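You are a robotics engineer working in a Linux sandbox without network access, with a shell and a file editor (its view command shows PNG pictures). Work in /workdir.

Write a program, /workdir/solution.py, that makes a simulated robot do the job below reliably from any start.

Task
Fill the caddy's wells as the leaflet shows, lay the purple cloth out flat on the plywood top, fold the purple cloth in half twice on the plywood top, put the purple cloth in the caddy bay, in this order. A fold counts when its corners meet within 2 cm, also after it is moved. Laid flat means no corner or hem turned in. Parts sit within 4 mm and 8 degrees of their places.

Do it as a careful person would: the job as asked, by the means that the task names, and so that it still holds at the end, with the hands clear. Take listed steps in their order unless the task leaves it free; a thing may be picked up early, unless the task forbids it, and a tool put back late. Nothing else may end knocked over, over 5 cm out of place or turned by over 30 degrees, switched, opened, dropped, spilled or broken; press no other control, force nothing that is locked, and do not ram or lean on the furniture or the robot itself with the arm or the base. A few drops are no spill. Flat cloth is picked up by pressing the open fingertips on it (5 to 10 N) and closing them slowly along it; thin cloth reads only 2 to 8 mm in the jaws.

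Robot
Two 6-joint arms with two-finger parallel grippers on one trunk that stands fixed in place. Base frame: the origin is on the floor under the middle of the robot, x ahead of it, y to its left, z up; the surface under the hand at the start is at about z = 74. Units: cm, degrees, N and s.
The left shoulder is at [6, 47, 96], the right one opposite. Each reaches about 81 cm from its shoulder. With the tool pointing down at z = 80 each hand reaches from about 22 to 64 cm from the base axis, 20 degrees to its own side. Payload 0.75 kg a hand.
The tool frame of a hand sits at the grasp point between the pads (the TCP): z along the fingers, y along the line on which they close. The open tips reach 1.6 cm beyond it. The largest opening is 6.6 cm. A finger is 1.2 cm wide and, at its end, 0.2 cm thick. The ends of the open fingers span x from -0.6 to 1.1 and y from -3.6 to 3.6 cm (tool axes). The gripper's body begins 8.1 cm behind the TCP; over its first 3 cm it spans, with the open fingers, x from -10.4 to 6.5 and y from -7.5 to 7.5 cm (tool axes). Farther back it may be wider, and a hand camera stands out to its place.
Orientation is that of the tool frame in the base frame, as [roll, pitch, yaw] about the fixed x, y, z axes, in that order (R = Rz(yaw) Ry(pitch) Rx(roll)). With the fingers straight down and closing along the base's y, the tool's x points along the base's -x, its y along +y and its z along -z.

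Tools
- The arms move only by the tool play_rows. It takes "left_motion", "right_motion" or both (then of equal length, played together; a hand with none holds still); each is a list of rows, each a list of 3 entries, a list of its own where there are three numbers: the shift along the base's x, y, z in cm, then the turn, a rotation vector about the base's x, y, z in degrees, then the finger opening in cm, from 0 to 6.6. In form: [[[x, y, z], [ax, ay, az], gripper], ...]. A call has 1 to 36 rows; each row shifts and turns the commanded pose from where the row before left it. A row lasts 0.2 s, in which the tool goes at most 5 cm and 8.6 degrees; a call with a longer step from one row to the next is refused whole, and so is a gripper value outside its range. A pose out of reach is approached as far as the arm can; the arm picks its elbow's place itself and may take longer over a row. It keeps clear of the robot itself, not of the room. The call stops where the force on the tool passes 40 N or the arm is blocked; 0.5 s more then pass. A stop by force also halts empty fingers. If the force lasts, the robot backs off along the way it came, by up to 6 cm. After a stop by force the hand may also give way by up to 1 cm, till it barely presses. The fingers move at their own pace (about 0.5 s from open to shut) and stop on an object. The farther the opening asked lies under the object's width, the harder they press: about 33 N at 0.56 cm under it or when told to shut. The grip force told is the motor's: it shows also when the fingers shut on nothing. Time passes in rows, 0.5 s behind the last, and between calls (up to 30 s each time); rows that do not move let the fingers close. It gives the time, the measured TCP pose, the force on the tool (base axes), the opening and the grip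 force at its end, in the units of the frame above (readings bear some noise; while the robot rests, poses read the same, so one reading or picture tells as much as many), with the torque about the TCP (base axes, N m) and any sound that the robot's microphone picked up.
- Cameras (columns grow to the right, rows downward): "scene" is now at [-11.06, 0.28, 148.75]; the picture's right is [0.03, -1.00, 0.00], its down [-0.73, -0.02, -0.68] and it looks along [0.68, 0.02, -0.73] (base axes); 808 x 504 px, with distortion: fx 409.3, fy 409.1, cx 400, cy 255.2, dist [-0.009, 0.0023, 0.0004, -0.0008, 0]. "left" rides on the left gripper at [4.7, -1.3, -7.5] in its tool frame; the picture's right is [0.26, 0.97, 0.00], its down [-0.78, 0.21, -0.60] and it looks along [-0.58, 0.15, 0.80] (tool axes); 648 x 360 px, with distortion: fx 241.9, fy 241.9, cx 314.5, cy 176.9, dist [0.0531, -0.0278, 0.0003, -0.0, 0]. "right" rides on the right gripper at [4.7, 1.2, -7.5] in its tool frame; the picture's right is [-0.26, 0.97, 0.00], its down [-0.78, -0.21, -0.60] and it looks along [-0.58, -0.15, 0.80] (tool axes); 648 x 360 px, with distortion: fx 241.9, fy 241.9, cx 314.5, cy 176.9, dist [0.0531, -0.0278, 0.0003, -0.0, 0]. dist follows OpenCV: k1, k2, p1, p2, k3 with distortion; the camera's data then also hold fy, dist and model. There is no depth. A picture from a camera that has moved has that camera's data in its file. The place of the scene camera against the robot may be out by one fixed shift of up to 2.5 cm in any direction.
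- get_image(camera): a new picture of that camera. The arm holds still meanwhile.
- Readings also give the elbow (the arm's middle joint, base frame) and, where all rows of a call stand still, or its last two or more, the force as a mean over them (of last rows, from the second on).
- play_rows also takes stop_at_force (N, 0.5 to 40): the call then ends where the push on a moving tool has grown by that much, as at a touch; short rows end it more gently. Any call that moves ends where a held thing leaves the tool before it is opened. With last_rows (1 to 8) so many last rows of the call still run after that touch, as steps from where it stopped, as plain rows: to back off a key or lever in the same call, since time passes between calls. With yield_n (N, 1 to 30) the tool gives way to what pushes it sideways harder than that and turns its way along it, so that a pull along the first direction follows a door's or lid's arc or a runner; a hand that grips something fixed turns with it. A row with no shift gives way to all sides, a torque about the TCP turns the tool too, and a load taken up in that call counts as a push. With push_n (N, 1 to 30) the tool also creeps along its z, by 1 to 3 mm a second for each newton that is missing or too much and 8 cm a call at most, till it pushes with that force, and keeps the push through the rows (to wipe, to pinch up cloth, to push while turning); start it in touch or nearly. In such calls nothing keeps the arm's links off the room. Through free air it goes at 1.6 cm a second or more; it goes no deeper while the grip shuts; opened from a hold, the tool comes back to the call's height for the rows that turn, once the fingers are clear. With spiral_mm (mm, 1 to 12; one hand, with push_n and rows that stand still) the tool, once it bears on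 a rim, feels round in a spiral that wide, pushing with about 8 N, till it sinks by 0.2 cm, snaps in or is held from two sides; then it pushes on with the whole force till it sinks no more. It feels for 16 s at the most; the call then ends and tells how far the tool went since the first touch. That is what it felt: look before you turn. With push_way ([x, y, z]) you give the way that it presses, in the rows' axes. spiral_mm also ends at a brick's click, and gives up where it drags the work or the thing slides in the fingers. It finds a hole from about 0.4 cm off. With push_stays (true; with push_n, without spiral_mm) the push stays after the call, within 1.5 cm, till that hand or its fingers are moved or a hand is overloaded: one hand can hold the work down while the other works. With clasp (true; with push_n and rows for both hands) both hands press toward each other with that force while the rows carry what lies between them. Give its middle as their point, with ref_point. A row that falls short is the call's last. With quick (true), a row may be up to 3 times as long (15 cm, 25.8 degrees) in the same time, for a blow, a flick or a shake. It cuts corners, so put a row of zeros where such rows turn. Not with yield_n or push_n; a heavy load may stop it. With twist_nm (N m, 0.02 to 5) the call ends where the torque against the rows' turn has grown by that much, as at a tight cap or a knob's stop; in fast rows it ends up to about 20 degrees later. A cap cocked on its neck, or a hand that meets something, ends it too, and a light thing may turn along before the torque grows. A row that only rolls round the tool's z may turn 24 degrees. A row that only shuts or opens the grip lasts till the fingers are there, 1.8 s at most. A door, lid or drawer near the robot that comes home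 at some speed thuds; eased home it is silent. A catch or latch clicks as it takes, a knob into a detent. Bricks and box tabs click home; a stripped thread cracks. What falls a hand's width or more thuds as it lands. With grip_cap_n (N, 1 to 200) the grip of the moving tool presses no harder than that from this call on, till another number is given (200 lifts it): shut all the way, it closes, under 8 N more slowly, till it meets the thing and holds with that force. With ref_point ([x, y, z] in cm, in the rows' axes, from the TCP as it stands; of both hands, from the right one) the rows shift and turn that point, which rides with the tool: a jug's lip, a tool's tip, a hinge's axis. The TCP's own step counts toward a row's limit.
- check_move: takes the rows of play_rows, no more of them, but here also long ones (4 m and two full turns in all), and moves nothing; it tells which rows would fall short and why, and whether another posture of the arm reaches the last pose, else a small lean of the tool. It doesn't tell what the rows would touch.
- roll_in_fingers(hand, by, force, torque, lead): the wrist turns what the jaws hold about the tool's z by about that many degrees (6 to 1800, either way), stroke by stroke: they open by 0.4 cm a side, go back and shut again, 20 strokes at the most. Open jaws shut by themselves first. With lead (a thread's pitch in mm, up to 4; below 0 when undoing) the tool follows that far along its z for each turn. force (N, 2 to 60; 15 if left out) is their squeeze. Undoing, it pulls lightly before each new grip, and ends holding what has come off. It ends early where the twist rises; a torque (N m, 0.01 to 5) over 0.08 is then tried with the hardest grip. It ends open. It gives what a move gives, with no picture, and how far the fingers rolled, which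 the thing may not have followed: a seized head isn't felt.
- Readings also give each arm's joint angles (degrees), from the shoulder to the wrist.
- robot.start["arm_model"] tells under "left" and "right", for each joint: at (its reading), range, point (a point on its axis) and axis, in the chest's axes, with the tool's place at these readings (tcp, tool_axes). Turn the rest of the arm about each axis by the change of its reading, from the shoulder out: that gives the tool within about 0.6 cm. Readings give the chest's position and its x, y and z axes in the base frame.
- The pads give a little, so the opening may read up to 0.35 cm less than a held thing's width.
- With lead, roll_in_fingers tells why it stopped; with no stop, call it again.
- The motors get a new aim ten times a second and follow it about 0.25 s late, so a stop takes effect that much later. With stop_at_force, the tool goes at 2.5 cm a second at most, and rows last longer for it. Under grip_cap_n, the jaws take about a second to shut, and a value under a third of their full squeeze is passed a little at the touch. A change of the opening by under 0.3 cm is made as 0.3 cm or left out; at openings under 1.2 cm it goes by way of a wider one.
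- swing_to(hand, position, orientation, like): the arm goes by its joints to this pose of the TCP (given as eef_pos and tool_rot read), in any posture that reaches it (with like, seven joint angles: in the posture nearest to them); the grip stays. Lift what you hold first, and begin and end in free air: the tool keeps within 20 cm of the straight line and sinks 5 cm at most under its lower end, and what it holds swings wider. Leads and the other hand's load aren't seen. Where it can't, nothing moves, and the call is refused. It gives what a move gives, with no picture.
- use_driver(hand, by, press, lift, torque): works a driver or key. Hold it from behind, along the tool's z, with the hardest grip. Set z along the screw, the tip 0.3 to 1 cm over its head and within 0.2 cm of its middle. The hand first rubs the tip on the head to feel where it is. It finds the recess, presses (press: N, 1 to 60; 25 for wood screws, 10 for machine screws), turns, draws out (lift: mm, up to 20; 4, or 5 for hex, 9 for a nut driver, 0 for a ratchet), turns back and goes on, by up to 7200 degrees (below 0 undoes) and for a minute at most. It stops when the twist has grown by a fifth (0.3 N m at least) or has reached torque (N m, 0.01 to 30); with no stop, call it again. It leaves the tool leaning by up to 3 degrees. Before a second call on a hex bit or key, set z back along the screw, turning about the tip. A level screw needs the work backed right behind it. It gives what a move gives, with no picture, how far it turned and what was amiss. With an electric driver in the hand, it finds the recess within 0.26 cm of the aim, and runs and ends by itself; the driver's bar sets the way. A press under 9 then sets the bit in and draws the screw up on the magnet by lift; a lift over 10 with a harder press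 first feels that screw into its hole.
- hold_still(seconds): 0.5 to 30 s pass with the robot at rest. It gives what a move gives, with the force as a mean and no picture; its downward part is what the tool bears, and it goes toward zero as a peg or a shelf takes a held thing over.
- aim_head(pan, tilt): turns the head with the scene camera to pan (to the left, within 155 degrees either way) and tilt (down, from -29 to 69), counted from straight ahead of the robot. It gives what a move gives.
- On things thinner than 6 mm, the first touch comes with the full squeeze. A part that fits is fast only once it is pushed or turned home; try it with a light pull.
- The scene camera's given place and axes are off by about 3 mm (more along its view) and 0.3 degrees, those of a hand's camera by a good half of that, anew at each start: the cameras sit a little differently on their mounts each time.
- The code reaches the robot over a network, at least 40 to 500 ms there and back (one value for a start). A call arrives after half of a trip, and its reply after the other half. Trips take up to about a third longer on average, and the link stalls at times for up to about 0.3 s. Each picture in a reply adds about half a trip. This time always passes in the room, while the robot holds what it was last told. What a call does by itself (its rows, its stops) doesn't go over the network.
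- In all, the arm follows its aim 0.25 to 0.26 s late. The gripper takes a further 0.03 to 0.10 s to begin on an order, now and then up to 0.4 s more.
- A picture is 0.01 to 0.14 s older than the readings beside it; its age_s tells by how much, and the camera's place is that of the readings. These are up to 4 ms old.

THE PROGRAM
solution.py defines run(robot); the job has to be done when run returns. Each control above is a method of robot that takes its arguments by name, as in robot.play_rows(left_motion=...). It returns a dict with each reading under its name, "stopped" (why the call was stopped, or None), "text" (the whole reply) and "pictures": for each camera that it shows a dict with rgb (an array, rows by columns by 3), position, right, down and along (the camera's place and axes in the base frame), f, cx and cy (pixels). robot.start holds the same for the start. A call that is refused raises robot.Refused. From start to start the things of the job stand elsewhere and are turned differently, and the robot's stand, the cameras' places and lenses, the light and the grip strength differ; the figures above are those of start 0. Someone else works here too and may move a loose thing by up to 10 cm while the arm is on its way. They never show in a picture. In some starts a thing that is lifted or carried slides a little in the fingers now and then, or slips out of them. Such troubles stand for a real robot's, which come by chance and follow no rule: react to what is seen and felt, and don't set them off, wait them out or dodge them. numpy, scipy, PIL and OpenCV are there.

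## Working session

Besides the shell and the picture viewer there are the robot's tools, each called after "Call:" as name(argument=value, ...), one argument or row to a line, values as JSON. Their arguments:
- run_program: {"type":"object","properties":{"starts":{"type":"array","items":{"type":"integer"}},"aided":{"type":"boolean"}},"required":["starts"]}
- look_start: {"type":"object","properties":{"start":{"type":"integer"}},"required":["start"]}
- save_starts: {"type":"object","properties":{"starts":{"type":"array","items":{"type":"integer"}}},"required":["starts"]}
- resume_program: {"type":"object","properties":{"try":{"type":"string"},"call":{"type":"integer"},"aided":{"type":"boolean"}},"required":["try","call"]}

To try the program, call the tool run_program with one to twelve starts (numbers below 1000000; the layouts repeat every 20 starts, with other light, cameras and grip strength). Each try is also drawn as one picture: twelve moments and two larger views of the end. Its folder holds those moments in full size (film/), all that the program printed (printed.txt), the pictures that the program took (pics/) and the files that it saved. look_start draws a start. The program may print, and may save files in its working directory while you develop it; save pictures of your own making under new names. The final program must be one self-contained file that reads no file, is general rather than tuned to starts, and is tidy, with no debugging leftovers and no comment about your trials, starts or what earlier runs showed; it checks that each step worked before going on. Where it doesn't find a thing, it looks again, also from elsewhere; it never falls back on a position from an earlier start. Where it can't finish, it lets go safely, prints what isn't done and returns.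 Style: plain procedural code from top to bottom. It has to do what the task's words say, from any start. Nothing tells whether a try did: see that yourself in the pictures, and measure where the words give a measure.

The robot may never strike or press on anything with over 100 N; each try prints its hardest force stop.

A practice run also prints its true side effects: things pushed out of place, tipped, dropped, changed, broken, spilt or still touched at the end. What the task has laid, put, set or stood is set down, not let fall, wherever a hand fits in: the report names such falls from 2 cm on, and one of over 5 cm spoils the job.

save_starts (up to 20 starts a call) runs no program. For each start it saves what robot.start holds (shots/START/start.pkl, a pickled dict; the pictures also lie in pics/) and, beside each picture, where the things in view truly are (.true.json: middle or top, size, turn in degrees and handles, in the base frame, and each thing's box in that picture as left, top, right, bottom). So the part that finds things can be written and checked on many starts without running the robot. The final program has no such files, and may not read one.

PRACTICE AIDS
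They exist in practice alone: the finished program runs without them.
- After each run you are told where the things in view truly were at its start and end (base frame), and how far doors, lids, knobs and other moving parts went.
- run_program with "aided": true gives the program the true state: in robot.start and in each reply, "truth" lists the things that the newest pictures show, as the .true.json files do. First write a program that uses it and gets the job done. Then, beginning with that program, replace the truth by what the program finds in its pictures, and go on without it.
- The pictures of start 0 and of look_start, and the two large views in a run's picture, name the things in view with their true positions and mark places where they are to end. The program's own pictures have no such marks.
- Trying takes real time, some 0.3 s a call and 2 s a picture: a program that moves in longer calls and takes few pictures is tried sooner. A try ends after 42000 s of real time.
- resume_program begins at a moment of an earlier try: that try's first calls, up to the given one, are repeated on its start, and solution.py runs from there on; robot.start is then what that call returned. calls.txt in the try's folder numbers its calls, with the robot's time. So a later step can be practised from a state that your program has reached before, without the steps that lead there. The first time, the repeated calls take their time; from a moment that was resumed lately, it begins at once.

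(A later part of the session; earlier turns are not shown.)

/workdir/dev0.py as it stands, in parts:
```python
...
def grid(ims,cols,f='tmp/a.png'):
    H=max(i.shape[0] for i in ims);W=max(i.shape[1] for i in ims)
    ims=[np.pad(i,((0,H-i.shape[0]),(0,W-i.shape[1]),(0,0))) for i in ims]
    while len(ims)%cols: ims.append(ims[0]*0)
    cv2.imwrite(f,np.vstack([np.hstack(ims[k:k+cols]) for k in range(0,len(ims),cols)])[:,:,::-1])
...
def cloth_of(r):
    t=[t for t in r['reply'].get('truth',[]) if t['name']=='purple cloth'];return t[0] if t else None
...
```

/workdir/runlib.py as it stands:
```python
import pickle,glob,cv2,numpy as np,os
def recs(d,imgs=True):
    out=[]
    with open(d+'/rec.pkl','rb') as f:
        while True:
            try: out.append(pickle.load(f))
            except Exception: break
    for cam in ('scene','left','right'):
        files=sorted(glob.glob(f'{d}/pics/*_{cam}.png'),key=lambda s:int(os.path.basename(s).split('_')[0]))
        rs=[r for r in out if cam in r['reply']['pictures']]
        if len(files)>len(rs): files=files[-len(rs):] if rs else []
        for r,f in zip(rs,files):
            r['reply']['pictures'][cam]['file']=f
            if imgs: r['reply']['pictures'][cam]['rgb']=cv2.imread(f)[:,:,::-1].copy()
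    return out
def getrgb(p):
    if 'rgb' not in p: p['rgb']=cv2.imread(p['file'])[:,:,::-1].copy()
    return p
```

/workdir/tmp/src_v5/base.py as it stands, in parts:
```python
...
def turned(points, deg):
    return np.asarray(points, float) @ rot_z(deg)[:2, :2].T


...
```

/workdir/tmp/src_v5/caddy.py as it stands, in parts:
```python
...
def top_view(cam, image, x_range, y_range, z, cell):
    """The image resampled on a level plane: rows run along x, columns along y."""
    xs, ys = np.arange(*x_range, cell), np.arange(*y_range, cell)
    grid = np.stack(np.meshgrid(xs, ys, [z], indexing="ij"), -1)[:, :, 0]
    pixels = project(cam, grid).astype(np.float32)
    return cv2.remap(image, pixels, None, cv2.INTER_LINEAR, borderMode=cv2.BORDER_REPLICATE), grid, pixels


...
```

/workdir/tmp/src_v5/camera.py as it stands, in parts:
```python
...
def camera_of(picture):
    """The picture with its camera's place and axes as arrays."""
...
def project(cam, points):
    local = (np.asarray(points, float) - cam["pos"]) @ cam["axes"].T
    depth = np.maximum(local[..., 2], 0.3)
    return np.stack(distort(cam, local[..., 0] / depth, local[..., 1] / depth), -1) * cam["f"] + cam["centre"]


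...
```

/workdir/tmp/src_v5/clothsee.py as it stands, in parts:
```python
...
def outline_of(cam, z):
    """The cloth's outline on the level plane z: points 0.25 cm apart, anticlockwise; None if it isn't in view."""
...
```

View /workdir/tmp/a.png

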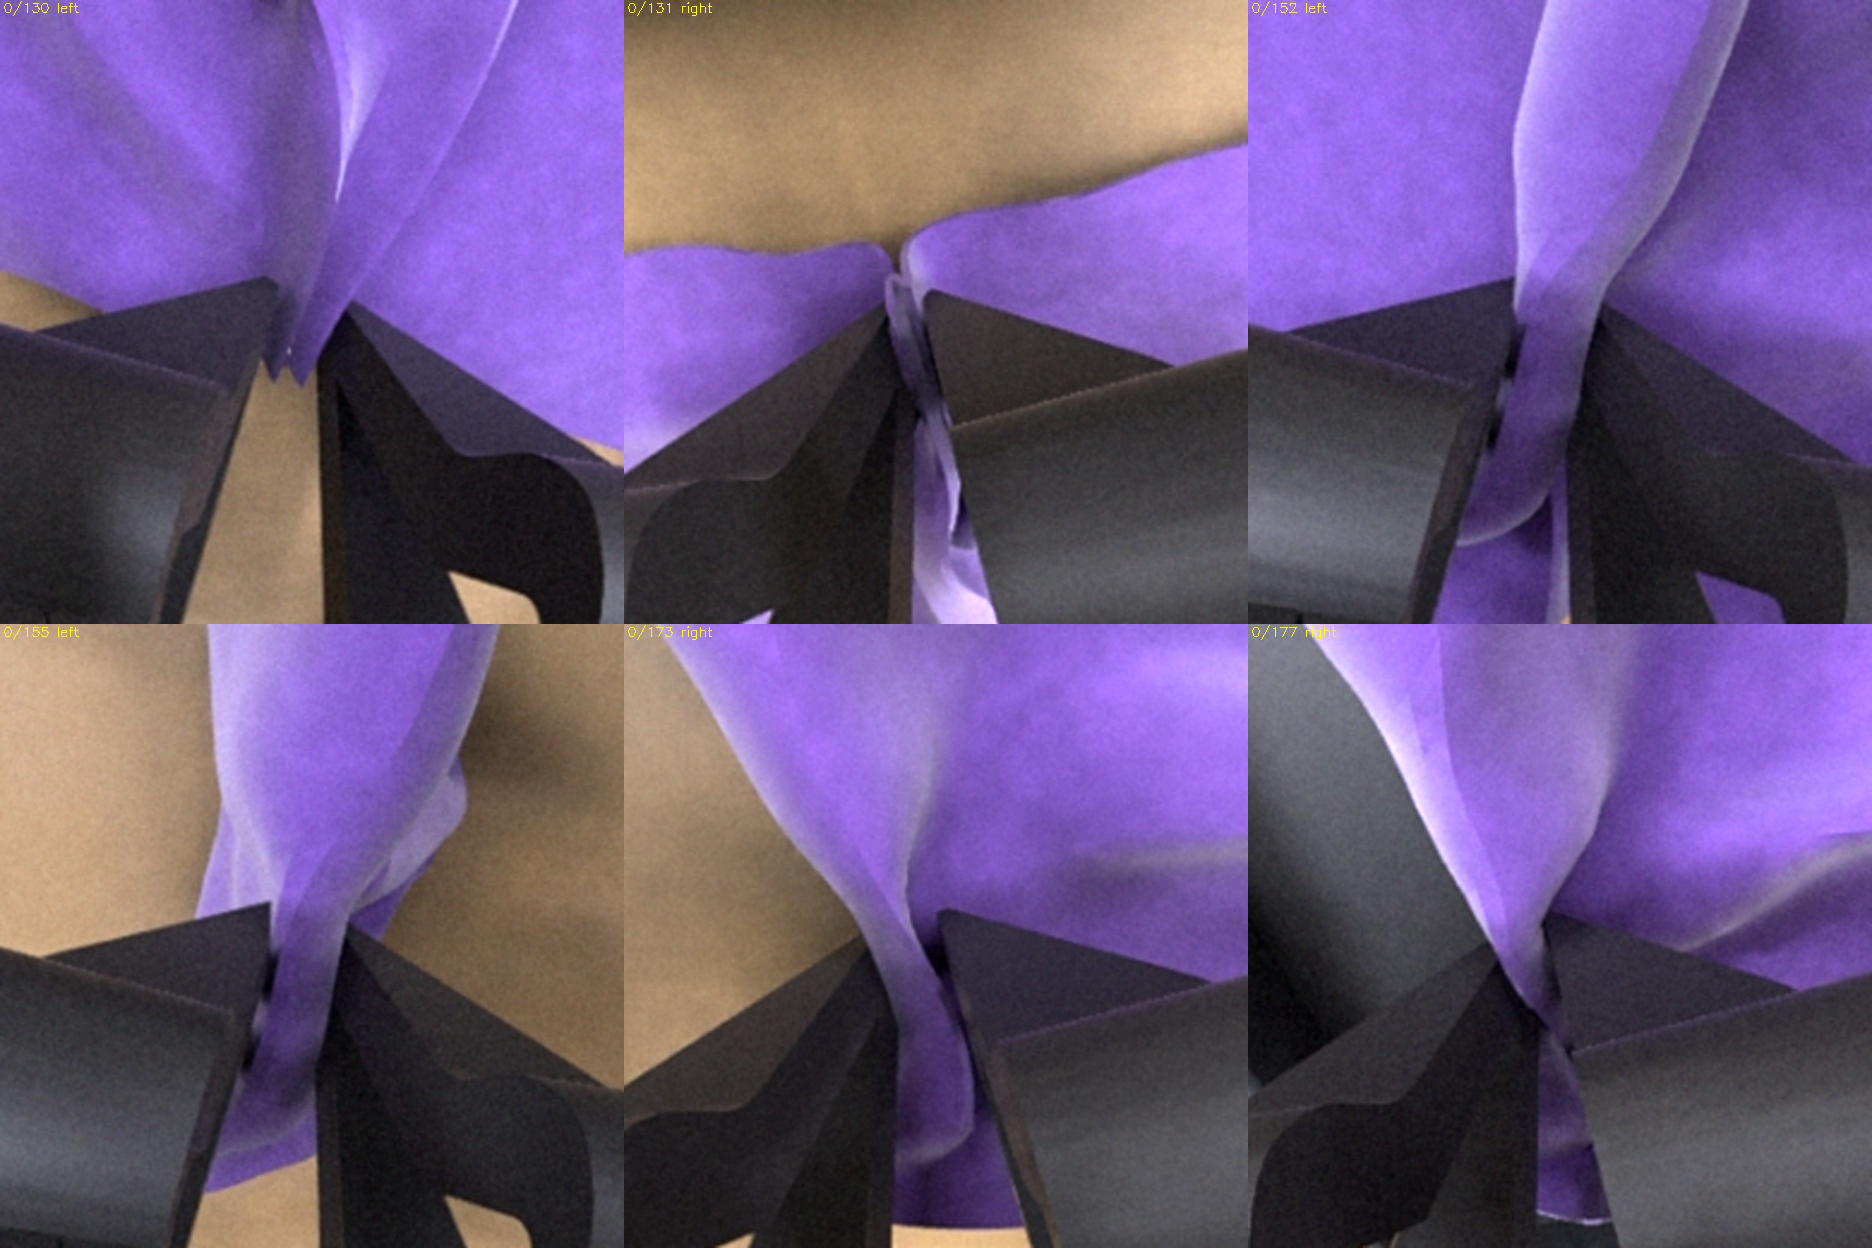

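```bash
cd /workdir && python3 - <<'E'
from t36 import *
import kv
out=[]
for d in ('026_start0','026_start5','026_start18','026_start14','026_start13','026_start3'):
    R=recs('runs/'+d,False)
    L=open('runs/'+d+'/log.txt').read().split('\n')
    for l in L:
        if '] hem ' in l:
            i=int(l[1:].split()[0]);hand=l.split()[4]
            cam=camera_of(getrgb(R[i]['reply']['pictures'][hand]))
            o=outline_of(cam,74.2);c=np.median(o,0)
            t=cloth_of(R[i]);c=np.array(t['centre'][:2])
            im=top_view(cam,cam['rgb'],(c[0]-19,c[0]+19),(c[1]-19,c[1]+19),74.3,38/460)[0][::-1,::-1][:460,:460]
            g=im.astype(np.float32).mean(2);m=im[...,2]>1.25*im[...,1]
            g=(g-np.median(g[m]))/np.median(g[m])*600+128
            out.append(np.clip(np.dstack([g,g,g*m]),0,255).astype(np.uint8))
grid(out,4)
E
```

```text
(no output)
```

View /workdir/tmp/a.png

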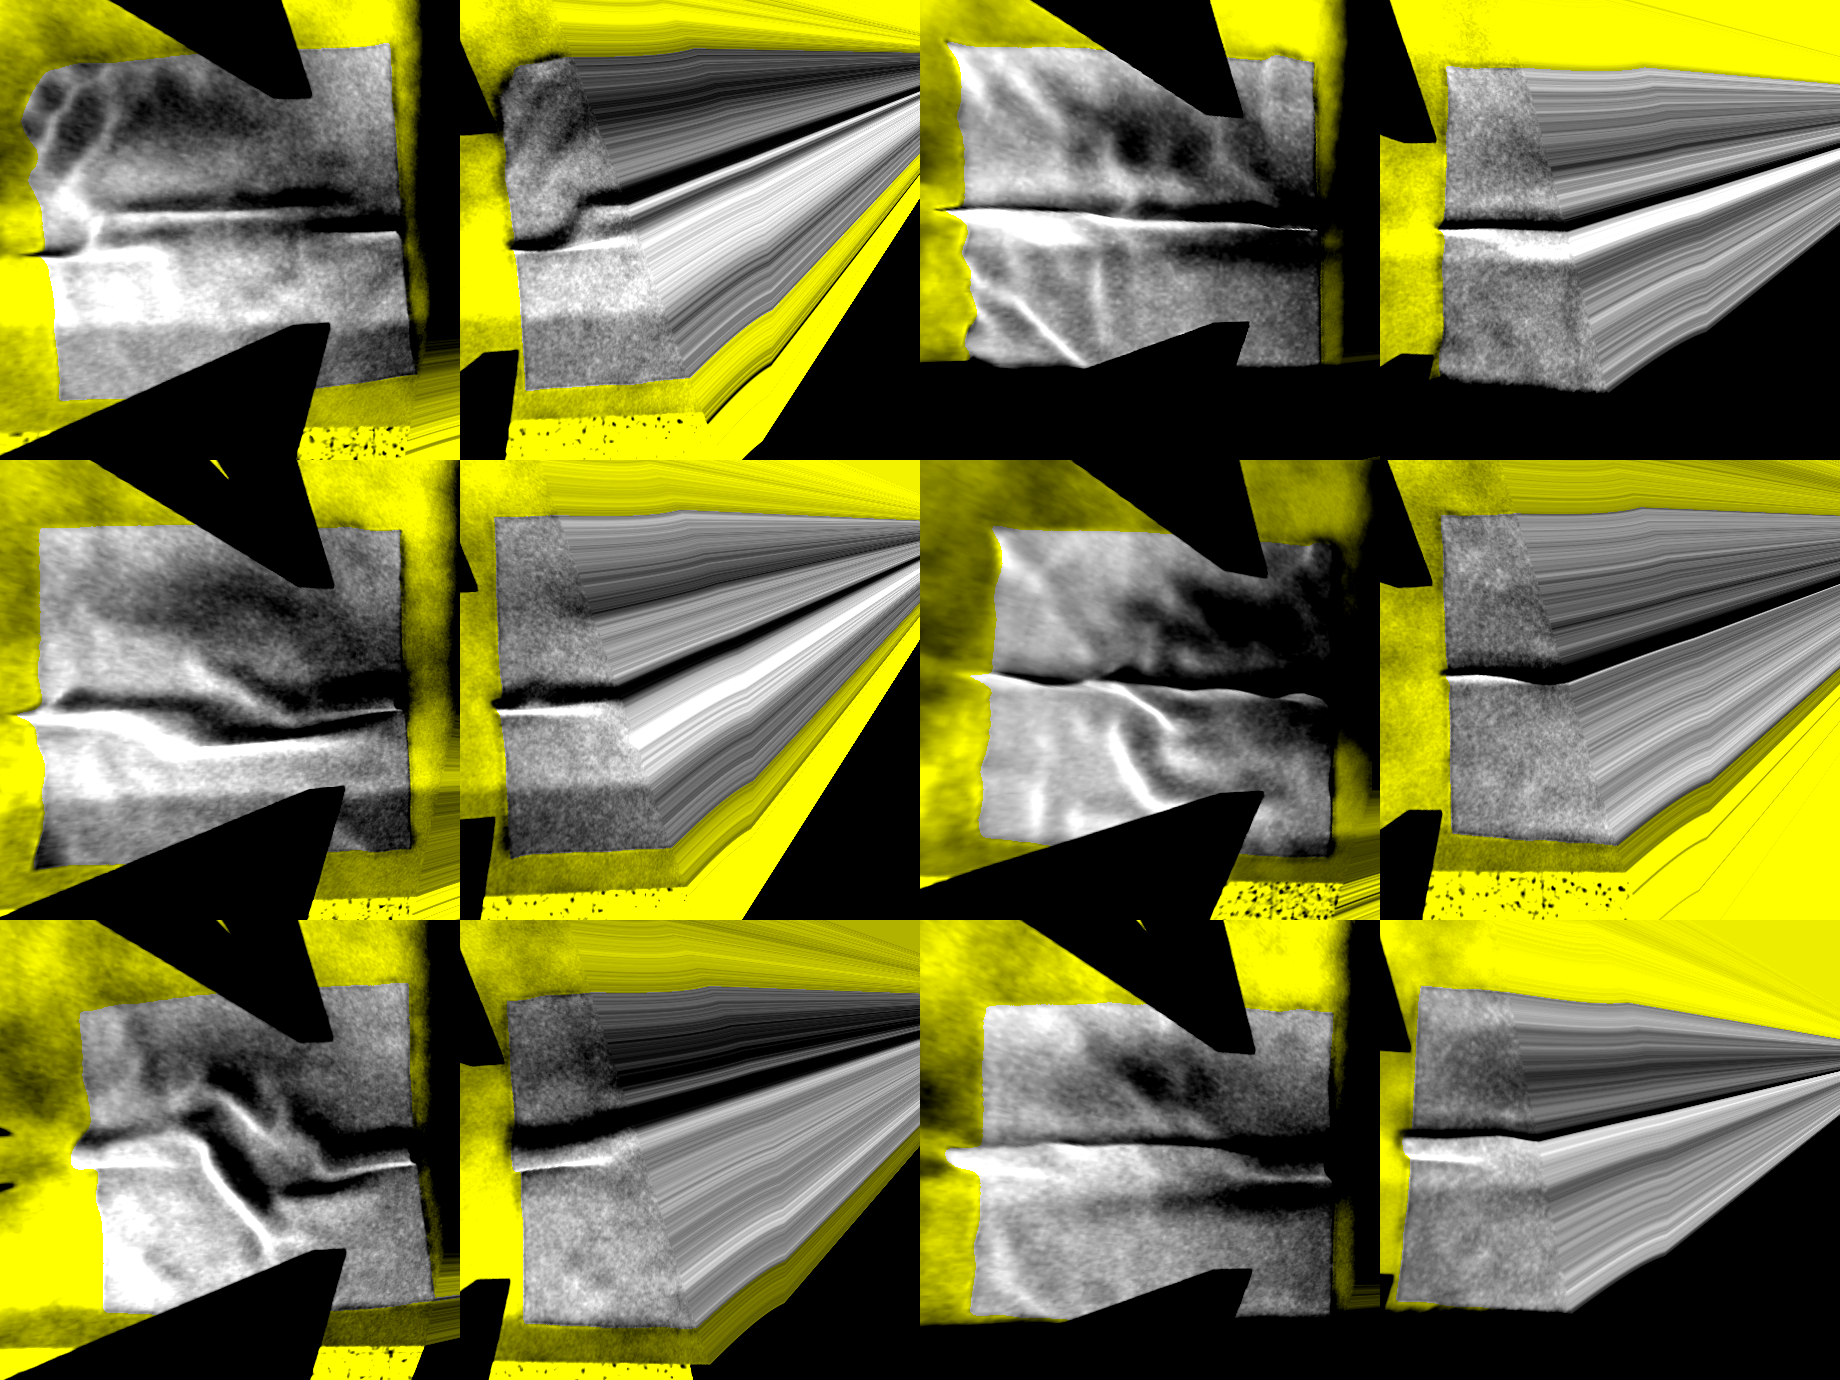

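```bash
cd /workdir && python3 - <<'E'
from dev0 import *
import glob,os
seen=set();A=[];B=[]
for d in sorted(glob.glob('runs/0[012]*_start*')):
    if not os.path.exists(d+'/rec.pkl'): continue
    try: R=recs(d,False)
    except Exception as e: continue
    for r in R:
        if r['name']!='get_image': continue
        t=[t for t in r['reply'].get('truth') or [] if t['name']=='purple cloth']
        if not t or t[0]['lies_open']<0.6 or t[0]['top_z']>77.5: continue
        c=np.array(t[0]['own_corners'])
        for k in range(4):
            p,q,s,u=[c[(k+j)%4] for j in range(4)]
            l=np.linalg.norm(q-p)
            if abs(l-29.55)>0.25: continue
            e=(q-p)[:2]/l;n=turned(e,90)
            if (s-p)[:2]@n<0: n=-n
            S=[(s-q)[:2]@-e,29.6-(s-q)[:2]@n];U=[(u-p)[:2]@e,29.6-(u-p)[:2]@n]
            if np.hypot(*U)<0.6 and np.hypot(*S)>1.2:
                key=(d,k,round(S[0]),round(S[1]))
                if key not in seen: seen.add(key);A.append((d[5:],'ABCD'[(k+2)%4],np.round(S,1).tolist(),round(s[2]-74.1,1),t[0]['top_z']))
            elif abs(S[0])<0.7 and abs(U[0])<0.7 and S[1]>1.2 and abs(S[1]-U[1])<0.8:
                key=(d,k,round(S[1]))
                if key not in seen: seen.add(key);B.append((d[5:],round(S[1],1),round(U[1],1),t[0]['top_z']))
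for a in sorted(A,key=lambda a:np.hypot(*a[2])): print(*a)
print()
for b in sorted(B,key=lambda b:b[1]): print(*b)
E
```

```text
026_start3 D [0.0, 1.3] 0.0 75.4
025_start1 D [1.5, 0.4] 1.2 75.3
025_start1 D [1.5, 0.5] 1.2 75.3
025_start6 D [1.3, 1.2] 0.6 75.3
014_start1 D [0.1, 1.9] 0.3 75.7
025_start1 D [1.9, 0.7] 1.2 75.3
026_start0 B [1.7, 1.9] 0.0 74.9
011_start1 A [2.6, 3.3] -0.1 75.4
010_start5 D [5.1, 10.5] 0.0 76.1

019_start1 1.9 1.8 75.7
026_start13 2.8 2.6 75.8
025_start4 5.5 5.1 76.3
025_start16 6.0 6.5 76.9
026_start18 7.3 6.7 77.0
```

```bash
cd /workdir && for d in 026_start7 026_start9 026_start2 026_start19 025_start0 025_start8 025_start12; do echo == $d; grep SEE runs/$d/log.txt | awk '$9>0.75' | sed -e 's/SEE//' | cut -c1-190 | tail -7; done
```

```text
== 026_start7
[78 170 859]  0.88 39.93 0 open 0.9 top 76.0 [[24.5, 11.7, 74.1], [27.1, 38.9, 74.1], [53.9, 35.9, 74.1], [53.1, 13.2, 74.1]] sides [28.6, 27.3, 27.0, 22.7]
[84 182 933]  0.88 40.28 1 open 0.89 top 76.0 [[26.3, 31.7, 74.1], [26.9, 58.5, 74.1], [53.6, 56.8, 74.1], [54.8, 34.5, 74.1]] sides [28.6, 26.8, 26.8, 22.3]
[113 252 1444]  0.86 40.15 0 open 0.86 top 76.0 [[51.7, 36.5, 74.1], [43.0, 61.6, 74.1], [69.2, 67.5, 74.1], [77.0, 48.1, 74.1]] sides [27.8, 26.6, 26.9, 20.9]
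[119 266 1530]  0.86 39.8 0 open 0.87 top 76.0 [[24.0, 19.2, 74.1], [25.8, 45.8, 74.1], [52.6, 44.0, 74.1], [52.6, 20.9, 74.6]] sides [28.7, 26.7, 26.9, 23.1]
[125 278 1611]  0.87 40.4 1 open 0.89 top 76.0 [[25.2, 39.7, 74.1], [26.9, 66.4, 74.1], [53.5, 63.2, 74.1], [53.6, 40.9, 74.1]] sides [28.4, 26.8, 26.8, 22.3]
[131 293 1699]  0.88 39.57 0 open 0.89 top 76.0 [[25.9, 11.1, 74.1], [27.6, 38.1, 74.1], [54.5, 35.9, 74.1], [54.3, 12.9, 74.1]] sides [28.5, 27.1, 27.0, 23.0]
[137 305 1758]  0.88 40.23 1 open 0.89 top 76.0 [[25.8, 32.5, 74.1], [26.7, 59.3, 74.1], [53.1, 56.1, 74.1], [54.3, 34.6, 74.1]] sides [28.6, 26.8, 26.6, 21.5]
== 026_start9
[69 172 946]  0.8 37.03 1 open 0.79 top 77.4 [[58.9, 67.8, 74.1], [44.9, 58.9, 74.1], [59.7, 33.8, 74.3], [80.0, 53.3, 74.1]] sides [25.6, 16.6, 29.1, 28.1]
[75 190 1058]  0.87 41.49 0 open 0.87 top 76.0 [[53.9, 40.5, 74.3], [26.7, 35.0, 74.1], [31.2, 6.6, 74.2], [58.1, 15.4, 74.1]] sides [25.4, 27.8, 28.8, 28.3]
[81 206 1147]  0.89 40.77 0 open 0.88 top 76.0 [[64.8, 37.4, 74.1], [40.7, 36.3, 74.1], [40.9, 7.6, 74.2], [68.6, 11.2, 74.1]] sides [26.5, 24.1, 28.7, 27.9]
[87 221 1238]  0.91 42.25 0 open 0.9 top 76.0 [[53.9, 56.6, 74.1], [28.6, 61.6, 74.1], [23.6, 33.0, 71.9], [50.6, 30.2, 74.1]] sides [26.6, 25.8, 29.1, 27.2]
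[93 238 1336]  0.9 40.4 0 open 0.9 top 75.8 [[66.6, 39.1, 74.1], [43.2, 43.7, 74.1], [37.2, 15.1, 74.2], [65.1, 12.3, 74.1]] sides [26.8, 23.8, 29.2, 28.0]
[99 252 1419]  0.91 42.06 1 open 0.91 top 75.9 [[52.5, 61.7, 74.1], [27.9, 65.3, 74.1], [23.5, 36.2, 73.5], [51.5, 35.0, 74.1]] sides [26.7, 24.9, 29.4, 28.0]
== 026_start2
[66 160 761]  0.81 41.3 0 open 0.82 top 76.1 [[58.0, 40.7, 74.1], [29.1, 40.4, 74.1], [28.7, 10.9, 74.1], [56.0, 19.1, 76.1]] sides [21.8, 28.9, 29.5, 28.6]
[72 176 858]  0.91 40.91 1 open 0.94 top 76.1 [[36.9, 73.2, 74.1], [18.4, 51.0, 73.8], [40.2, 31.7, 74.1], [56.5, 54.5, 76.1]] sides [27.2, 28.9, 29.1, 28.1]
[101 253 1397]  0.77 38.27 0 open 0.76 top 76.2 [[35.9, 62.9, 74.1], [24.0, 54.3, 74.2], [49.2, 41.1, 74.1], [59.8, 60.3, 74.1]] sides [24.0, 14.7, 28.4, 21.9]
[107 269 1499]  0.84 38.48 0 open 0.85 top 76.6 [[31.5, 40.3, 74.1], [24.5, 18.3, 74.2], [52.9, 10.4, 74.1], [58.1, 33.2, 74.1]] sides [27.5, 23.1, 29.5, 23.4]
[113 284 1588]  0.84 39.23 1 open 0.85 top 76.2 [[42.7, 55.8, 74.4], [35.6, 38.4, 74.2], [63.7, 31.1, 74.1], [68.3, 51.8, 74.1]] sides [25.9, 18.8, 29.0, 21.2]
[142 363 2088]  0.7 37.18 1 open 0.76 top 77.7 [[49.5, 72.5, 74.7], [30.9, 66.1, 74.1], [17.7, 50.4, 73.6], [38.5, 55.2, 74.1]] sides [20.5, 19.7, 20.5, 21.4]
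[148 379 2167]  0.73 38.4 0 open 0.76 top 77.8 [[63.9, 34.7, 74.7], [44.9, 33.7, 74.1], [27.7, 21.3, 74.1], [49.3, 20.7, 74.1]] sides [20.2, 19.0, 21.2, 21.6]
== 026_start19
[96 240 1630]  0.94 41.08 0 open 0.96 top 75.8 [[49.2, 23.0, 74.1], [40.3, 47.3, 74.1], [62.2, 62.2, 74.1], [70.8, 37.4, 74.1]] sides [26.0, 25.9, 26.5, 26.2]
[102 253 1718]  0.96 41.18 0 open 0.98 top 75.4 [[32.4, 36.4, 74.1], [30.9, 62.8, 74.1], [56.5, 70.0, 74.1], [60.5, 41.6, 74.1]] sides [28.6, 26.4, 26.6, 28.7]
[108 269 1812]  0.95 41.15 0 open 0.97 top 76.4 [[34.6, 10.6, 74.1], [35.0, 37.1, 74.1], [60.6, 42.7, 74.1], [63.0, 15.5, 74.1]] sides [28.8, 26.5, 26.2, 27.3]
[114 282 1890]  0.96 41.23 1 open 0.99 top 75.3 [[26.8, 29.0, 74.1], [29.9, 55.2, 74.1], [56.2, 58.0, 74.1], [55.4, 29.2, 74.1]] sides [28.6, 26.4, 26.4, 28.8]
[120 298 1962]  0.96 41.13 0 open 0.97 top 76.4 [[27.8, 10.6, 74.1], [31.9, 36.7, 74.1], [58.0, 38.7, 74.1], [56.6, 11.4, 74.1]] sides [28.8, 26.4, 26.2, 27.3]
[126 311 2035]  0.96 41.2 1 open 0.98 top 75.3 [[26.1, 30.1, 74.1], [29.6, 56.2, 74.1], [55.9, 58.6, 74.1], [54.7, 29.9, 74.1]] sides [28.6, 26.3, 26.4, 28.7]
[149 368 2426]  0.74 36.82 0 open 0.76 top 76.9 [[38.8, 16.0, 74.2], [24.8, 22.6, 71.8], [40.9, 39.0, 74.1], [60.0, 16.8, 74.1]] sides [21.2, 15.7, 23.1, 29.3]
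== 025_start0
[90 208 998]  0.88 39.76 2 open 0.89 top 75.3 [[53.3, 27.2, 74.1], [24.2, 27.3, 74.1], [23.5, 3.7, 74.1], [52.9, 3.9, 74.4]] sides [23.3, 29.1, 23.6, 29.4]
[96 221 1101]  0.87 40.08 3 open 0.87 top 75.8 [[58.4, 49.0, 74.1], [30.4, 47.4, 74.1], [29.1, 26.3, 74.1], [58.3, 26.8, 74.4]] sides [22.2, 28.0, 21.1, 29.2]
[102 237 1169]  0.88 39.9 0 open 0.89 top 75.3 [[63.5, 31.1, 74.1], [34.5, 29.4, 74.1], [35.2, 5.8, 74.1], [64.6, 7.9, 74.4]] sides [23.2, 29.0, 23.6, 29.5]
[108 250 1232]  0.88 40.11 1 open 0.89 top 75.5 [[56.7, 47.3, 74.1], [27.8, 49.8, 74.1], [26.0, 26.7, 74.1], [55.2, 25.4, 74.4]] sides [22.0, 29.0, 23.2, 29.2]
[114 266 1296]  0.88 39.83 2 open 0.9 top 75.3 [[54.4, 27.6, 74.1], [25.3, 29.2, 74.1], [23.4, 5.7, 74.1], [53.0, 4.5, 74.4]] sides [23.1, 29.1, 23.6, 29.6]
[120 278 1343]  0.87 40.21 3 open 0.87 top 75.6 [[54.8, 47.3, 74.1], [26.7, 49.0, 74.1], [24.5, 27.0, 74.1], [53.8, 25.7, 74.4]] sides [21.6, 28.2, 22.1, 29.3]
[126 294 1399]  0.89 39.75 4 open 0.9 top 75.3 [[53.5, 27.2, 74.1], [24.3, 27.8, 74.1], [23.1, 4.3, 74.1], [52.7, 4.0, 74.4]] sides [23.2, 29.2, 23.5, 29.6]
== 025_start8
[81 214 1170]  0.79 35.89 0 open 0.81 top 77.6 [[52.4, 39.5, 74.1], [65.2, 41.2, 74.1], [73.6, 66.6, 74.1], [44.2, 65.2, 74.1]] sides [27.0, 12.9, 26.8, 29.4]
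[87 231 1257]  0.81 36.39 0 open 0.81 top 77.6 [[37.8, 8.5, 74.2], [51.0, 12.8, 74.1], [55.9, 38.9, 74.1], [26.8, 34.3, 74.1]] sides [28.0, 13.9, 26.6, 29.5]
[93 246 1321]  0.96 39.14 1 open 0.95 top 75.0 [[22.6, 45.7, 67.4], [39.1, 31.8, 74.1], [58.4, 50.1, 74.1], [35.0, 68.1, 74.1]] sides [26.5, 22.6, 26.6, 29.5]
[99 261 1363]  0.97 41.47 0 open 0.98 top 75.1 [[36.6, 36.4, 74.2], [60.5, 26.5, 74.1], [77.0, 47.6, 74.1], [51.1, 61.3, 74.1]] sides [28.8, 25.9, 26.8, 29.3]
[105 275 1407]  0.98 41.77 0 open 0.99 top 75.1 [[25.9, 37.3, 74.1], [52.0, 38.8, 74.1], [57.5, 64.8, 74.1], [28.2, 66.4, 74.1]] sides [29.2, 26.1, 26.6, 29.3]
[111 292 1468]  0.98 41.43 1 open 0.99 top 75.3 [[31.1, 12.6, 74.1], [57.3, 12.8, 74.1], [63.9, 38.6, 74.1], [34.9, 41.6, 74.1]] sides [29.2, 26.2, 26.6, 29.2]
== 025_start12
[84 199 1162]  0.82 38.5 1 open 0.81 top 76.2 [[55.3, 6.8, 74.1], [31.5, 0.4, 74.1], [27.9, 23.8, 74.1], [55.9, 26.5, 75.1]] sides [19.7, 24.6, 23.7, 28.1]
[90 213 1229]  0.79 37.63 2 open 0.8 top 76.9 [[47.6, 27.8, 74.1], [24.3, 37.6, 74.2], [31.7, 59.8, 74.1], [56.8, 47.1, 75.1]] sides [21.4, 25.3, 23.4, 28.1]
[96 229 1300]  0.77 37.32 3 open 0.78 top 76.4 [[52.1, 1.2, 74.1], [31.3, 15.4, 74.5], [43.7, 34.8, 74.1], [64.6, 17.0, 75.1]] sides [20.2, 25.2, 23.0, 27.5]
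[102 245 1356]  0.8 37.47 4 open 0.8 top 76.6 [[71.4, 31.0, 74.1], [46.9, 37.2, 74.2], [52.0, 60.2, 74.1], [78.2, 50.9, 75.1]] sides [21.1, 25.3, 23.6, 27.8]
[108 262 1414]  0.81 37.97 0 open 0.81 top 76.5 [[55.5, 7.3, 74.1], [31.1, 2.3, 74.4], [27.9, 25.1, 74.1], [56.0, 26.9, 75.1]] sides [19.6, 24.9, 23.0, 28.2]
[114 277 1469]  0.81 37.95 1 open 0.8 top 76.4 [[72.5, 36.3, 74.1], [47.8, 33.5, 74.1], [46.4, 57.0, 74.1], [74.5, 55.8, 75.1]] sides [19.6, 24.9, 23.5, 28.1]
[120 294 1584]  0.82 38.07 2 open 0.81 top 76.5 [[59.3, 9.5, 74.1], [35.2, 3.2, 74.2], [31.3, 26.3, 74.1], [59.3, 29.0, 75.1]] sides [19.5, 24.9, 23.4, 28.1]
```

```bash
cd /workdir && for s in 3 5 13 14 18; do echo "== $s"; grep -E "FLAPS (ridge 1|gathered 1|tent 1|laid 1)|GAPS (fold1)|SPOT|\] hem" runs/026_start$s/log.txt | head -13| sed -e 's/^\[[0-9 ]*\] //' -e 's/np.float64//g' -e 's/FLAPS //' | cut -c1-170; done
```

```text
== 3
ridge 1 left tip [33.7, 36.7, 79.9] hold 2.5 B[-12.1, 1.6, 0.0] C[13.9, 1.6, 0.0] top 75.8
ridge 1 right tip [33.2, 9.4, 78.7] hold 2.35 A[-13.0, -0.9, 0.0] D[13.1, -0.6, 0.0] top 75.8
hem right -12.96 13.46 [-14.51, -14.15] width 26.43
hem left -12.8 13.95 [15.38, 15.55] width 26.74
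SPOT right [33.74, 10.12] to corners [13.65, 31.07, 31.09, 12.61]
SPOT left [35.02, 37.43] to corners [32.11, 13.35, 12.72, 31.14]
gathered 1 left tip [35.4, 37.3, 74.5] hold 0.22 B[-11.5, 1.0, 0.0] C[10.5, 1.5, 0.0] top 77.2
gathered 1 right tip [33.6, 10.8, 74.6] hold 0.72 A[-10.1, -2.4, 0.0] D[10.6, -1.8, 0.0] top 77.2
tent 1 left tip [35.1, 37.4, 79.2] hold 0.22 B[-10.2, 0.9, 0.0] C[8.6, 1.1, 0.0] top 81.5
tent 1 right tip [33.5, 10.3, 78.4] hold 0.25 A[-9.5, -1.7, 0.0] D[8.9, -1.3, 0.0] top 81.5
laid 1 left tip [29.8, 38.4, 75.0] hold 0.22 B[11.6, 0.2, 0.0] C[10.5, 1.1, 0.1] top 77.5
laid 1 right tip [30.1, 11.4, 74.8] hold 0.25 A[9.5, -2.6, 0.4] D[9.4, -0.5, 0.4] top 77.5
GAPS fold1 [29.8, 28.5, 2.1, 1.4, 30.6, 27.7] [[39.7, 8.8, 74.5], [41.5, 38.5, 74.1], [40.4, 39.4, 74.2], [39.5, 10.9, 74.5]] top 76.1
== 5
ridge 1 left tip [30.9, 38.3, 79.8] hold 3.52 B[-11.9, 0.5, 0.9] C[14.4, 1.0, 0.5] top 75.8
ridge 1 right tip [31.4, 11.0, 77.9] hold 3.34 A[-13.9, -0.8, 0.0] D[13.3, -0.7, 0.0] top 75.8
hem right -14.05 13.6 [-14.7, -14.62] width 27.65
hem left -13.63 14.52 [15.24, 15.1] width 28.15
SPOT right [31.77, 11.58] to corners [14.27, 29.89, 31.12, 13.07]
SPOT left [31.96, 38.88] to corners [32.35, 12.97, 13.35, 31.15]
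gathered 1 left tip [32.2, 39.0, 74.6] hold 0.76 B[-10.6, -0.7, 0.9] C[11.2, 0.5, 0.4] top 77.0
gathered 1 right tip [31.8, 12.4, 74.5] hold 0.88 A[-8.4, -2.6, 0.0] D[10.3, -2.1, 0.0] top 77.0
tent 1 left tip [32.2, 39.0, 79.1] hold 0.22 B[-9.7, -1.0, 0.9] C[10.6, -0.2, 0.5] top 80.8
tent 1 right tip [31.9, 11.8, 77.5] hold 0.22 A[-9.9, -2.4, 0.0] D[9.4, -2.2, 0.0] top 80.8
laid 1 left tip [30.5, 40.0, 75.0] hold 0.22 B[10.2, -1.0, 0.0] C[11.7, 0.6, 0.4] top 77.1
laid 1 right tip [31.3, 13.0, 74.6] hold 0.22 A[11.8, -2.3, 0.0] D[10.5, -0.6, 0.2] top 77.1
GAPS fold1 [28.3, 28.1, 2.2, 2.3, 29.8, 26.5] [[43.0, 10.7, 74.2], [40.7, 38.9, 74.1], [42.3, 40.5, 74.6], [41.6, 12.4, 74.3]] top 76.2
== 13
ridge 1 left tip [42.1, 26.5, 79.4] hold 3.47 A[13.9, 1.3, 0.1] B[-13.0, 0.9, 0.1] top 75.8
ridge 1 right tip [43.2, -0.4, 79.0] hold 3.53 C[-13.6, -1.9, 0.0] D[13.4, -1.6, 0.1] top 75.8
hem right -13.84 13.81 [-14.71, -14.36] width 27.65
hem left -13.73 14.04 [14.75, 15.22] width 27.77
SPOT right [43.51, -0.37] to corners [31.18, 30.85, 14.08, 13.17]
SPOT left [42.72, 26.85] to corners [13.28, 13.59, 32.39, 31.56]
gathered 1 left tip [43.0, 26.5, 74.3] hold 0.2 A[10.6, 1.3, 0.1] B[-10.5, 0.8, 0.1] top 77.3
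gathered 1 right tip [43.9, 0.6, 74.5] hold 0.27 C[-10.1, -2.8, 0.0] D[10.0, -2.4, 0.1] top 77.3
tent 1 left tip [42.9, 26.8, 78.6] hold 0.2 A[9.2, 1.3, 0.1] B[-11.4, -0.0, 0.0] top 81.2
tent 1 right tip [43.7, -0.0, 77.8] hold 0.27 C[-9.9, -2.8, 0.0] D[9.2, -1.6, 0.0] top 81.2
laid 1 left tip [29.6, 27.7, 74.4] hold 0.2 A[10.0, 1.9, 0.2] B[10.2, -0.7, 0.0] top 77.4
laid 1 right tip [31.3, 1.1, 74.6] hold 0.27 C[10.1, -2.4, 0.0] D[10.1, -1.2, 0.2] top 77.4
GAPS fold1 [2.4, 1.1, 29.6, 28.2, 30.6, 27.2] [[40.2, 29.4, 74.3], [40.2, 27.0, 74.1], [41.5, -1.2, 74.1], [41.2, -0.2, 74.3]] top 76.0
== 14
ridge 1 left tip [40.1, 37.2, 79.4] hold 2.44 B[-12.1, 1.3, 0.0] C[14.3, 0.9, 0.5] top 76.6
ridge 1 right tip [40.3, 9.5, 77.4] hold 2.41 A[-13.3, -0.6, 0.3] D[12.2, -0.6, 0.7] top 76.6
hem right -13.55 13.13 [-14.68, -14.47] width 26.67
hem left -13.15 14.05 [14.69, 14.71] width 27.2
SPOT right [40.67, 11.04] to corners [13.77, 30.24, 30.4, 12.08]
SPOT left [41.33, 37.34] to corners [31.8, 13.32, 13.16, 30.55]
gathered 1 left tip [41.6, 37.2, 74.1] hold 0.81 B[-11.0, 1.7, 0.0] C[11.8, 1.0, 0.5] top 77.5
gathered 1 right tip [41.0, 12.2, 74.6] hold 0.22 A[-11.5, -2.9, 0.3] D[8.6, -3.0, 0.5] top 77.5
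tent 1 left tip [41.2, 37.3, 78.9] hold 0.22 B[-10.1, 2.0, 0.0] C[10.2, 1.3, 0.6] top 81.5
tent 1 right tip [40.7, 11.8, 77.1] hold 0.22 A[-11.6, -2.0, 0.3] D[9.0, -2.4, 0.6] top 81.5
laid 1 left tip [30.1, 38.4, 74.7] hold 0.22 B[11.5, 1.9, 0.1] C[11.8, 1.9, 0.5] top 77.3
laid 1 right tip [31.9, 13.2, 74.6] hold 0.22 A[11.7, -2.4, 0.0] D[9.1, -2.2, 0.8] top 77.3
GAPS fold1 [29.6, 29.3, 2.5, 0.6, 29.5, 29.3] [[42.8, 10.4, 74.1], [42.0, 40.0, 74.2], [42.4, 39.9, 74.7], [40.5, 10.7, 74.9]] top 75.7
== 18
ridge 1 left tip [37.0, 36.6, 79.5] hold 3.37 A[14.7, 0.3, 0.0] B[-13.1, 0.5, 0.7] top 75.6
ridge 1 right tip [38.1, 8.7, 77.4] hold 3.52 C[-13.5, -0.9, 0.4] D[13.4, -1.3, 0.0] top 75.6
hem right -13.78 13.54 [-15.02, -15.04] width 27.32
hem left -13.92 14.38 [14.6, 14.43] width 28.3
SPOT right [38.47, 9.36] to corners [31.07, 30.98, 14.04, 13.09]
SPOT left [37.88, 36.29] to corners [13.84, 14.01, 31.83, 31.5]
gathered 1 left tip [38.0, 36.2, 74.4] hold 0.33 A[10.9, 2.2, 0.0] B[-11.4, 1.6, 0.7] top 77.0
gathered 1 right tip [38.6, 10.7, 74.8] hold 0.24 C[-11.5, -2.5, 0.2] D[11.5, -2.0, 0.0] top 77.0
tent 1 left tip [38.2, 36.3, 79.5] hold 0.33 A[10.5, 1.4, 0.0] B[-9.7, 1.5, 0.6] top 82.3
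tent 1 right tip [38.8, 10.2, 80.2] hold 0.24 C[-9.8, -2.0, 0.3] D[9.6, -2.2, 0.0] top 82.3
laid 1 left tip [30.1, 37.4, 75.3] hold 0.33 A[11.8, 1.6, 0.1] B[10.9, 1.3, 0.0] top 77.2
laid 1 right tip [29.7, 11.1, 75.1] hold 0.24 C[10.9, -2.1, 0.0] D[11.7, -1.9, 0.0] top 77.2
GAPS fold1 [1.0, 0.9, 29.6, 29.6, 29.8, 29.4] [[42.1, 38.9, 74.1], [41.1, 38.7, 74.1], [40.6, 9.1, 74.1], [41.5, 9.3, 74.1]] top 75.7
```

```bash
cd /workdir && for s in 14 18 3; do grep -E "strip|gathered 2|hang 2" runs/026_start$s/log.txt | cut -c1-40; done; python3 - <<'E'
from t36 import *
import re
out=[]
for s in (14,18,3):
    d='runs/026_start%d'%s;R=recs(d,False);L=open(d+'/log.txt').read()
    ii=[int(re.search(r'\[(\d+) \d+ \d+\] '+k,L)[1]) for k in ('strip','FLAPS gathered 2','FLAPS hang 2')]
    for i,c in ((ii[0],'left'),(ii[1]-1,'left'),(ii[1],'scene'),(ii[2]-1,'left'),(ii[2],'scene')):
        cam=camera_of(getrgb(R[i]['reply']['pictures'][c]));im=cam['rgb']
        if c=='scene':
            t=cloth_of(R[i]);u,v=project(cam,np.array([t['centre']]))[0].astype(int);im=im[max(v-75,0):v+75,u-75:u+75]
        else: im=im[:360,140:500]
        im=cv2.resize(im,(375,375),interpolation=cv2.INTER_CUBIC);out.append(np.clip(im*(190/np.percentile(im.mean(2),95)),0,255).astype(np.uint8))
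grid(out,5)
E
```

```text
[155 373 2432] strip -13.31 13.37 7.79
[161 387 2583] FLAPS gathered 2 left tip
[164 391 2628] FLAPS hang 2 left tip [35
[93 205 1177] strip -13.89 13.72 7.55
[98 212 1251] FLAPS gathered 2 left tip 
[101 216 1298] FLAPS hang 2 left tip [31
[120 282 1815] strip -13.76 13.9 7.97
[128 294 1887] FLAPS gathered 2 left tip
[131 298 1932] FLAPS hang 2 left tip [30
```

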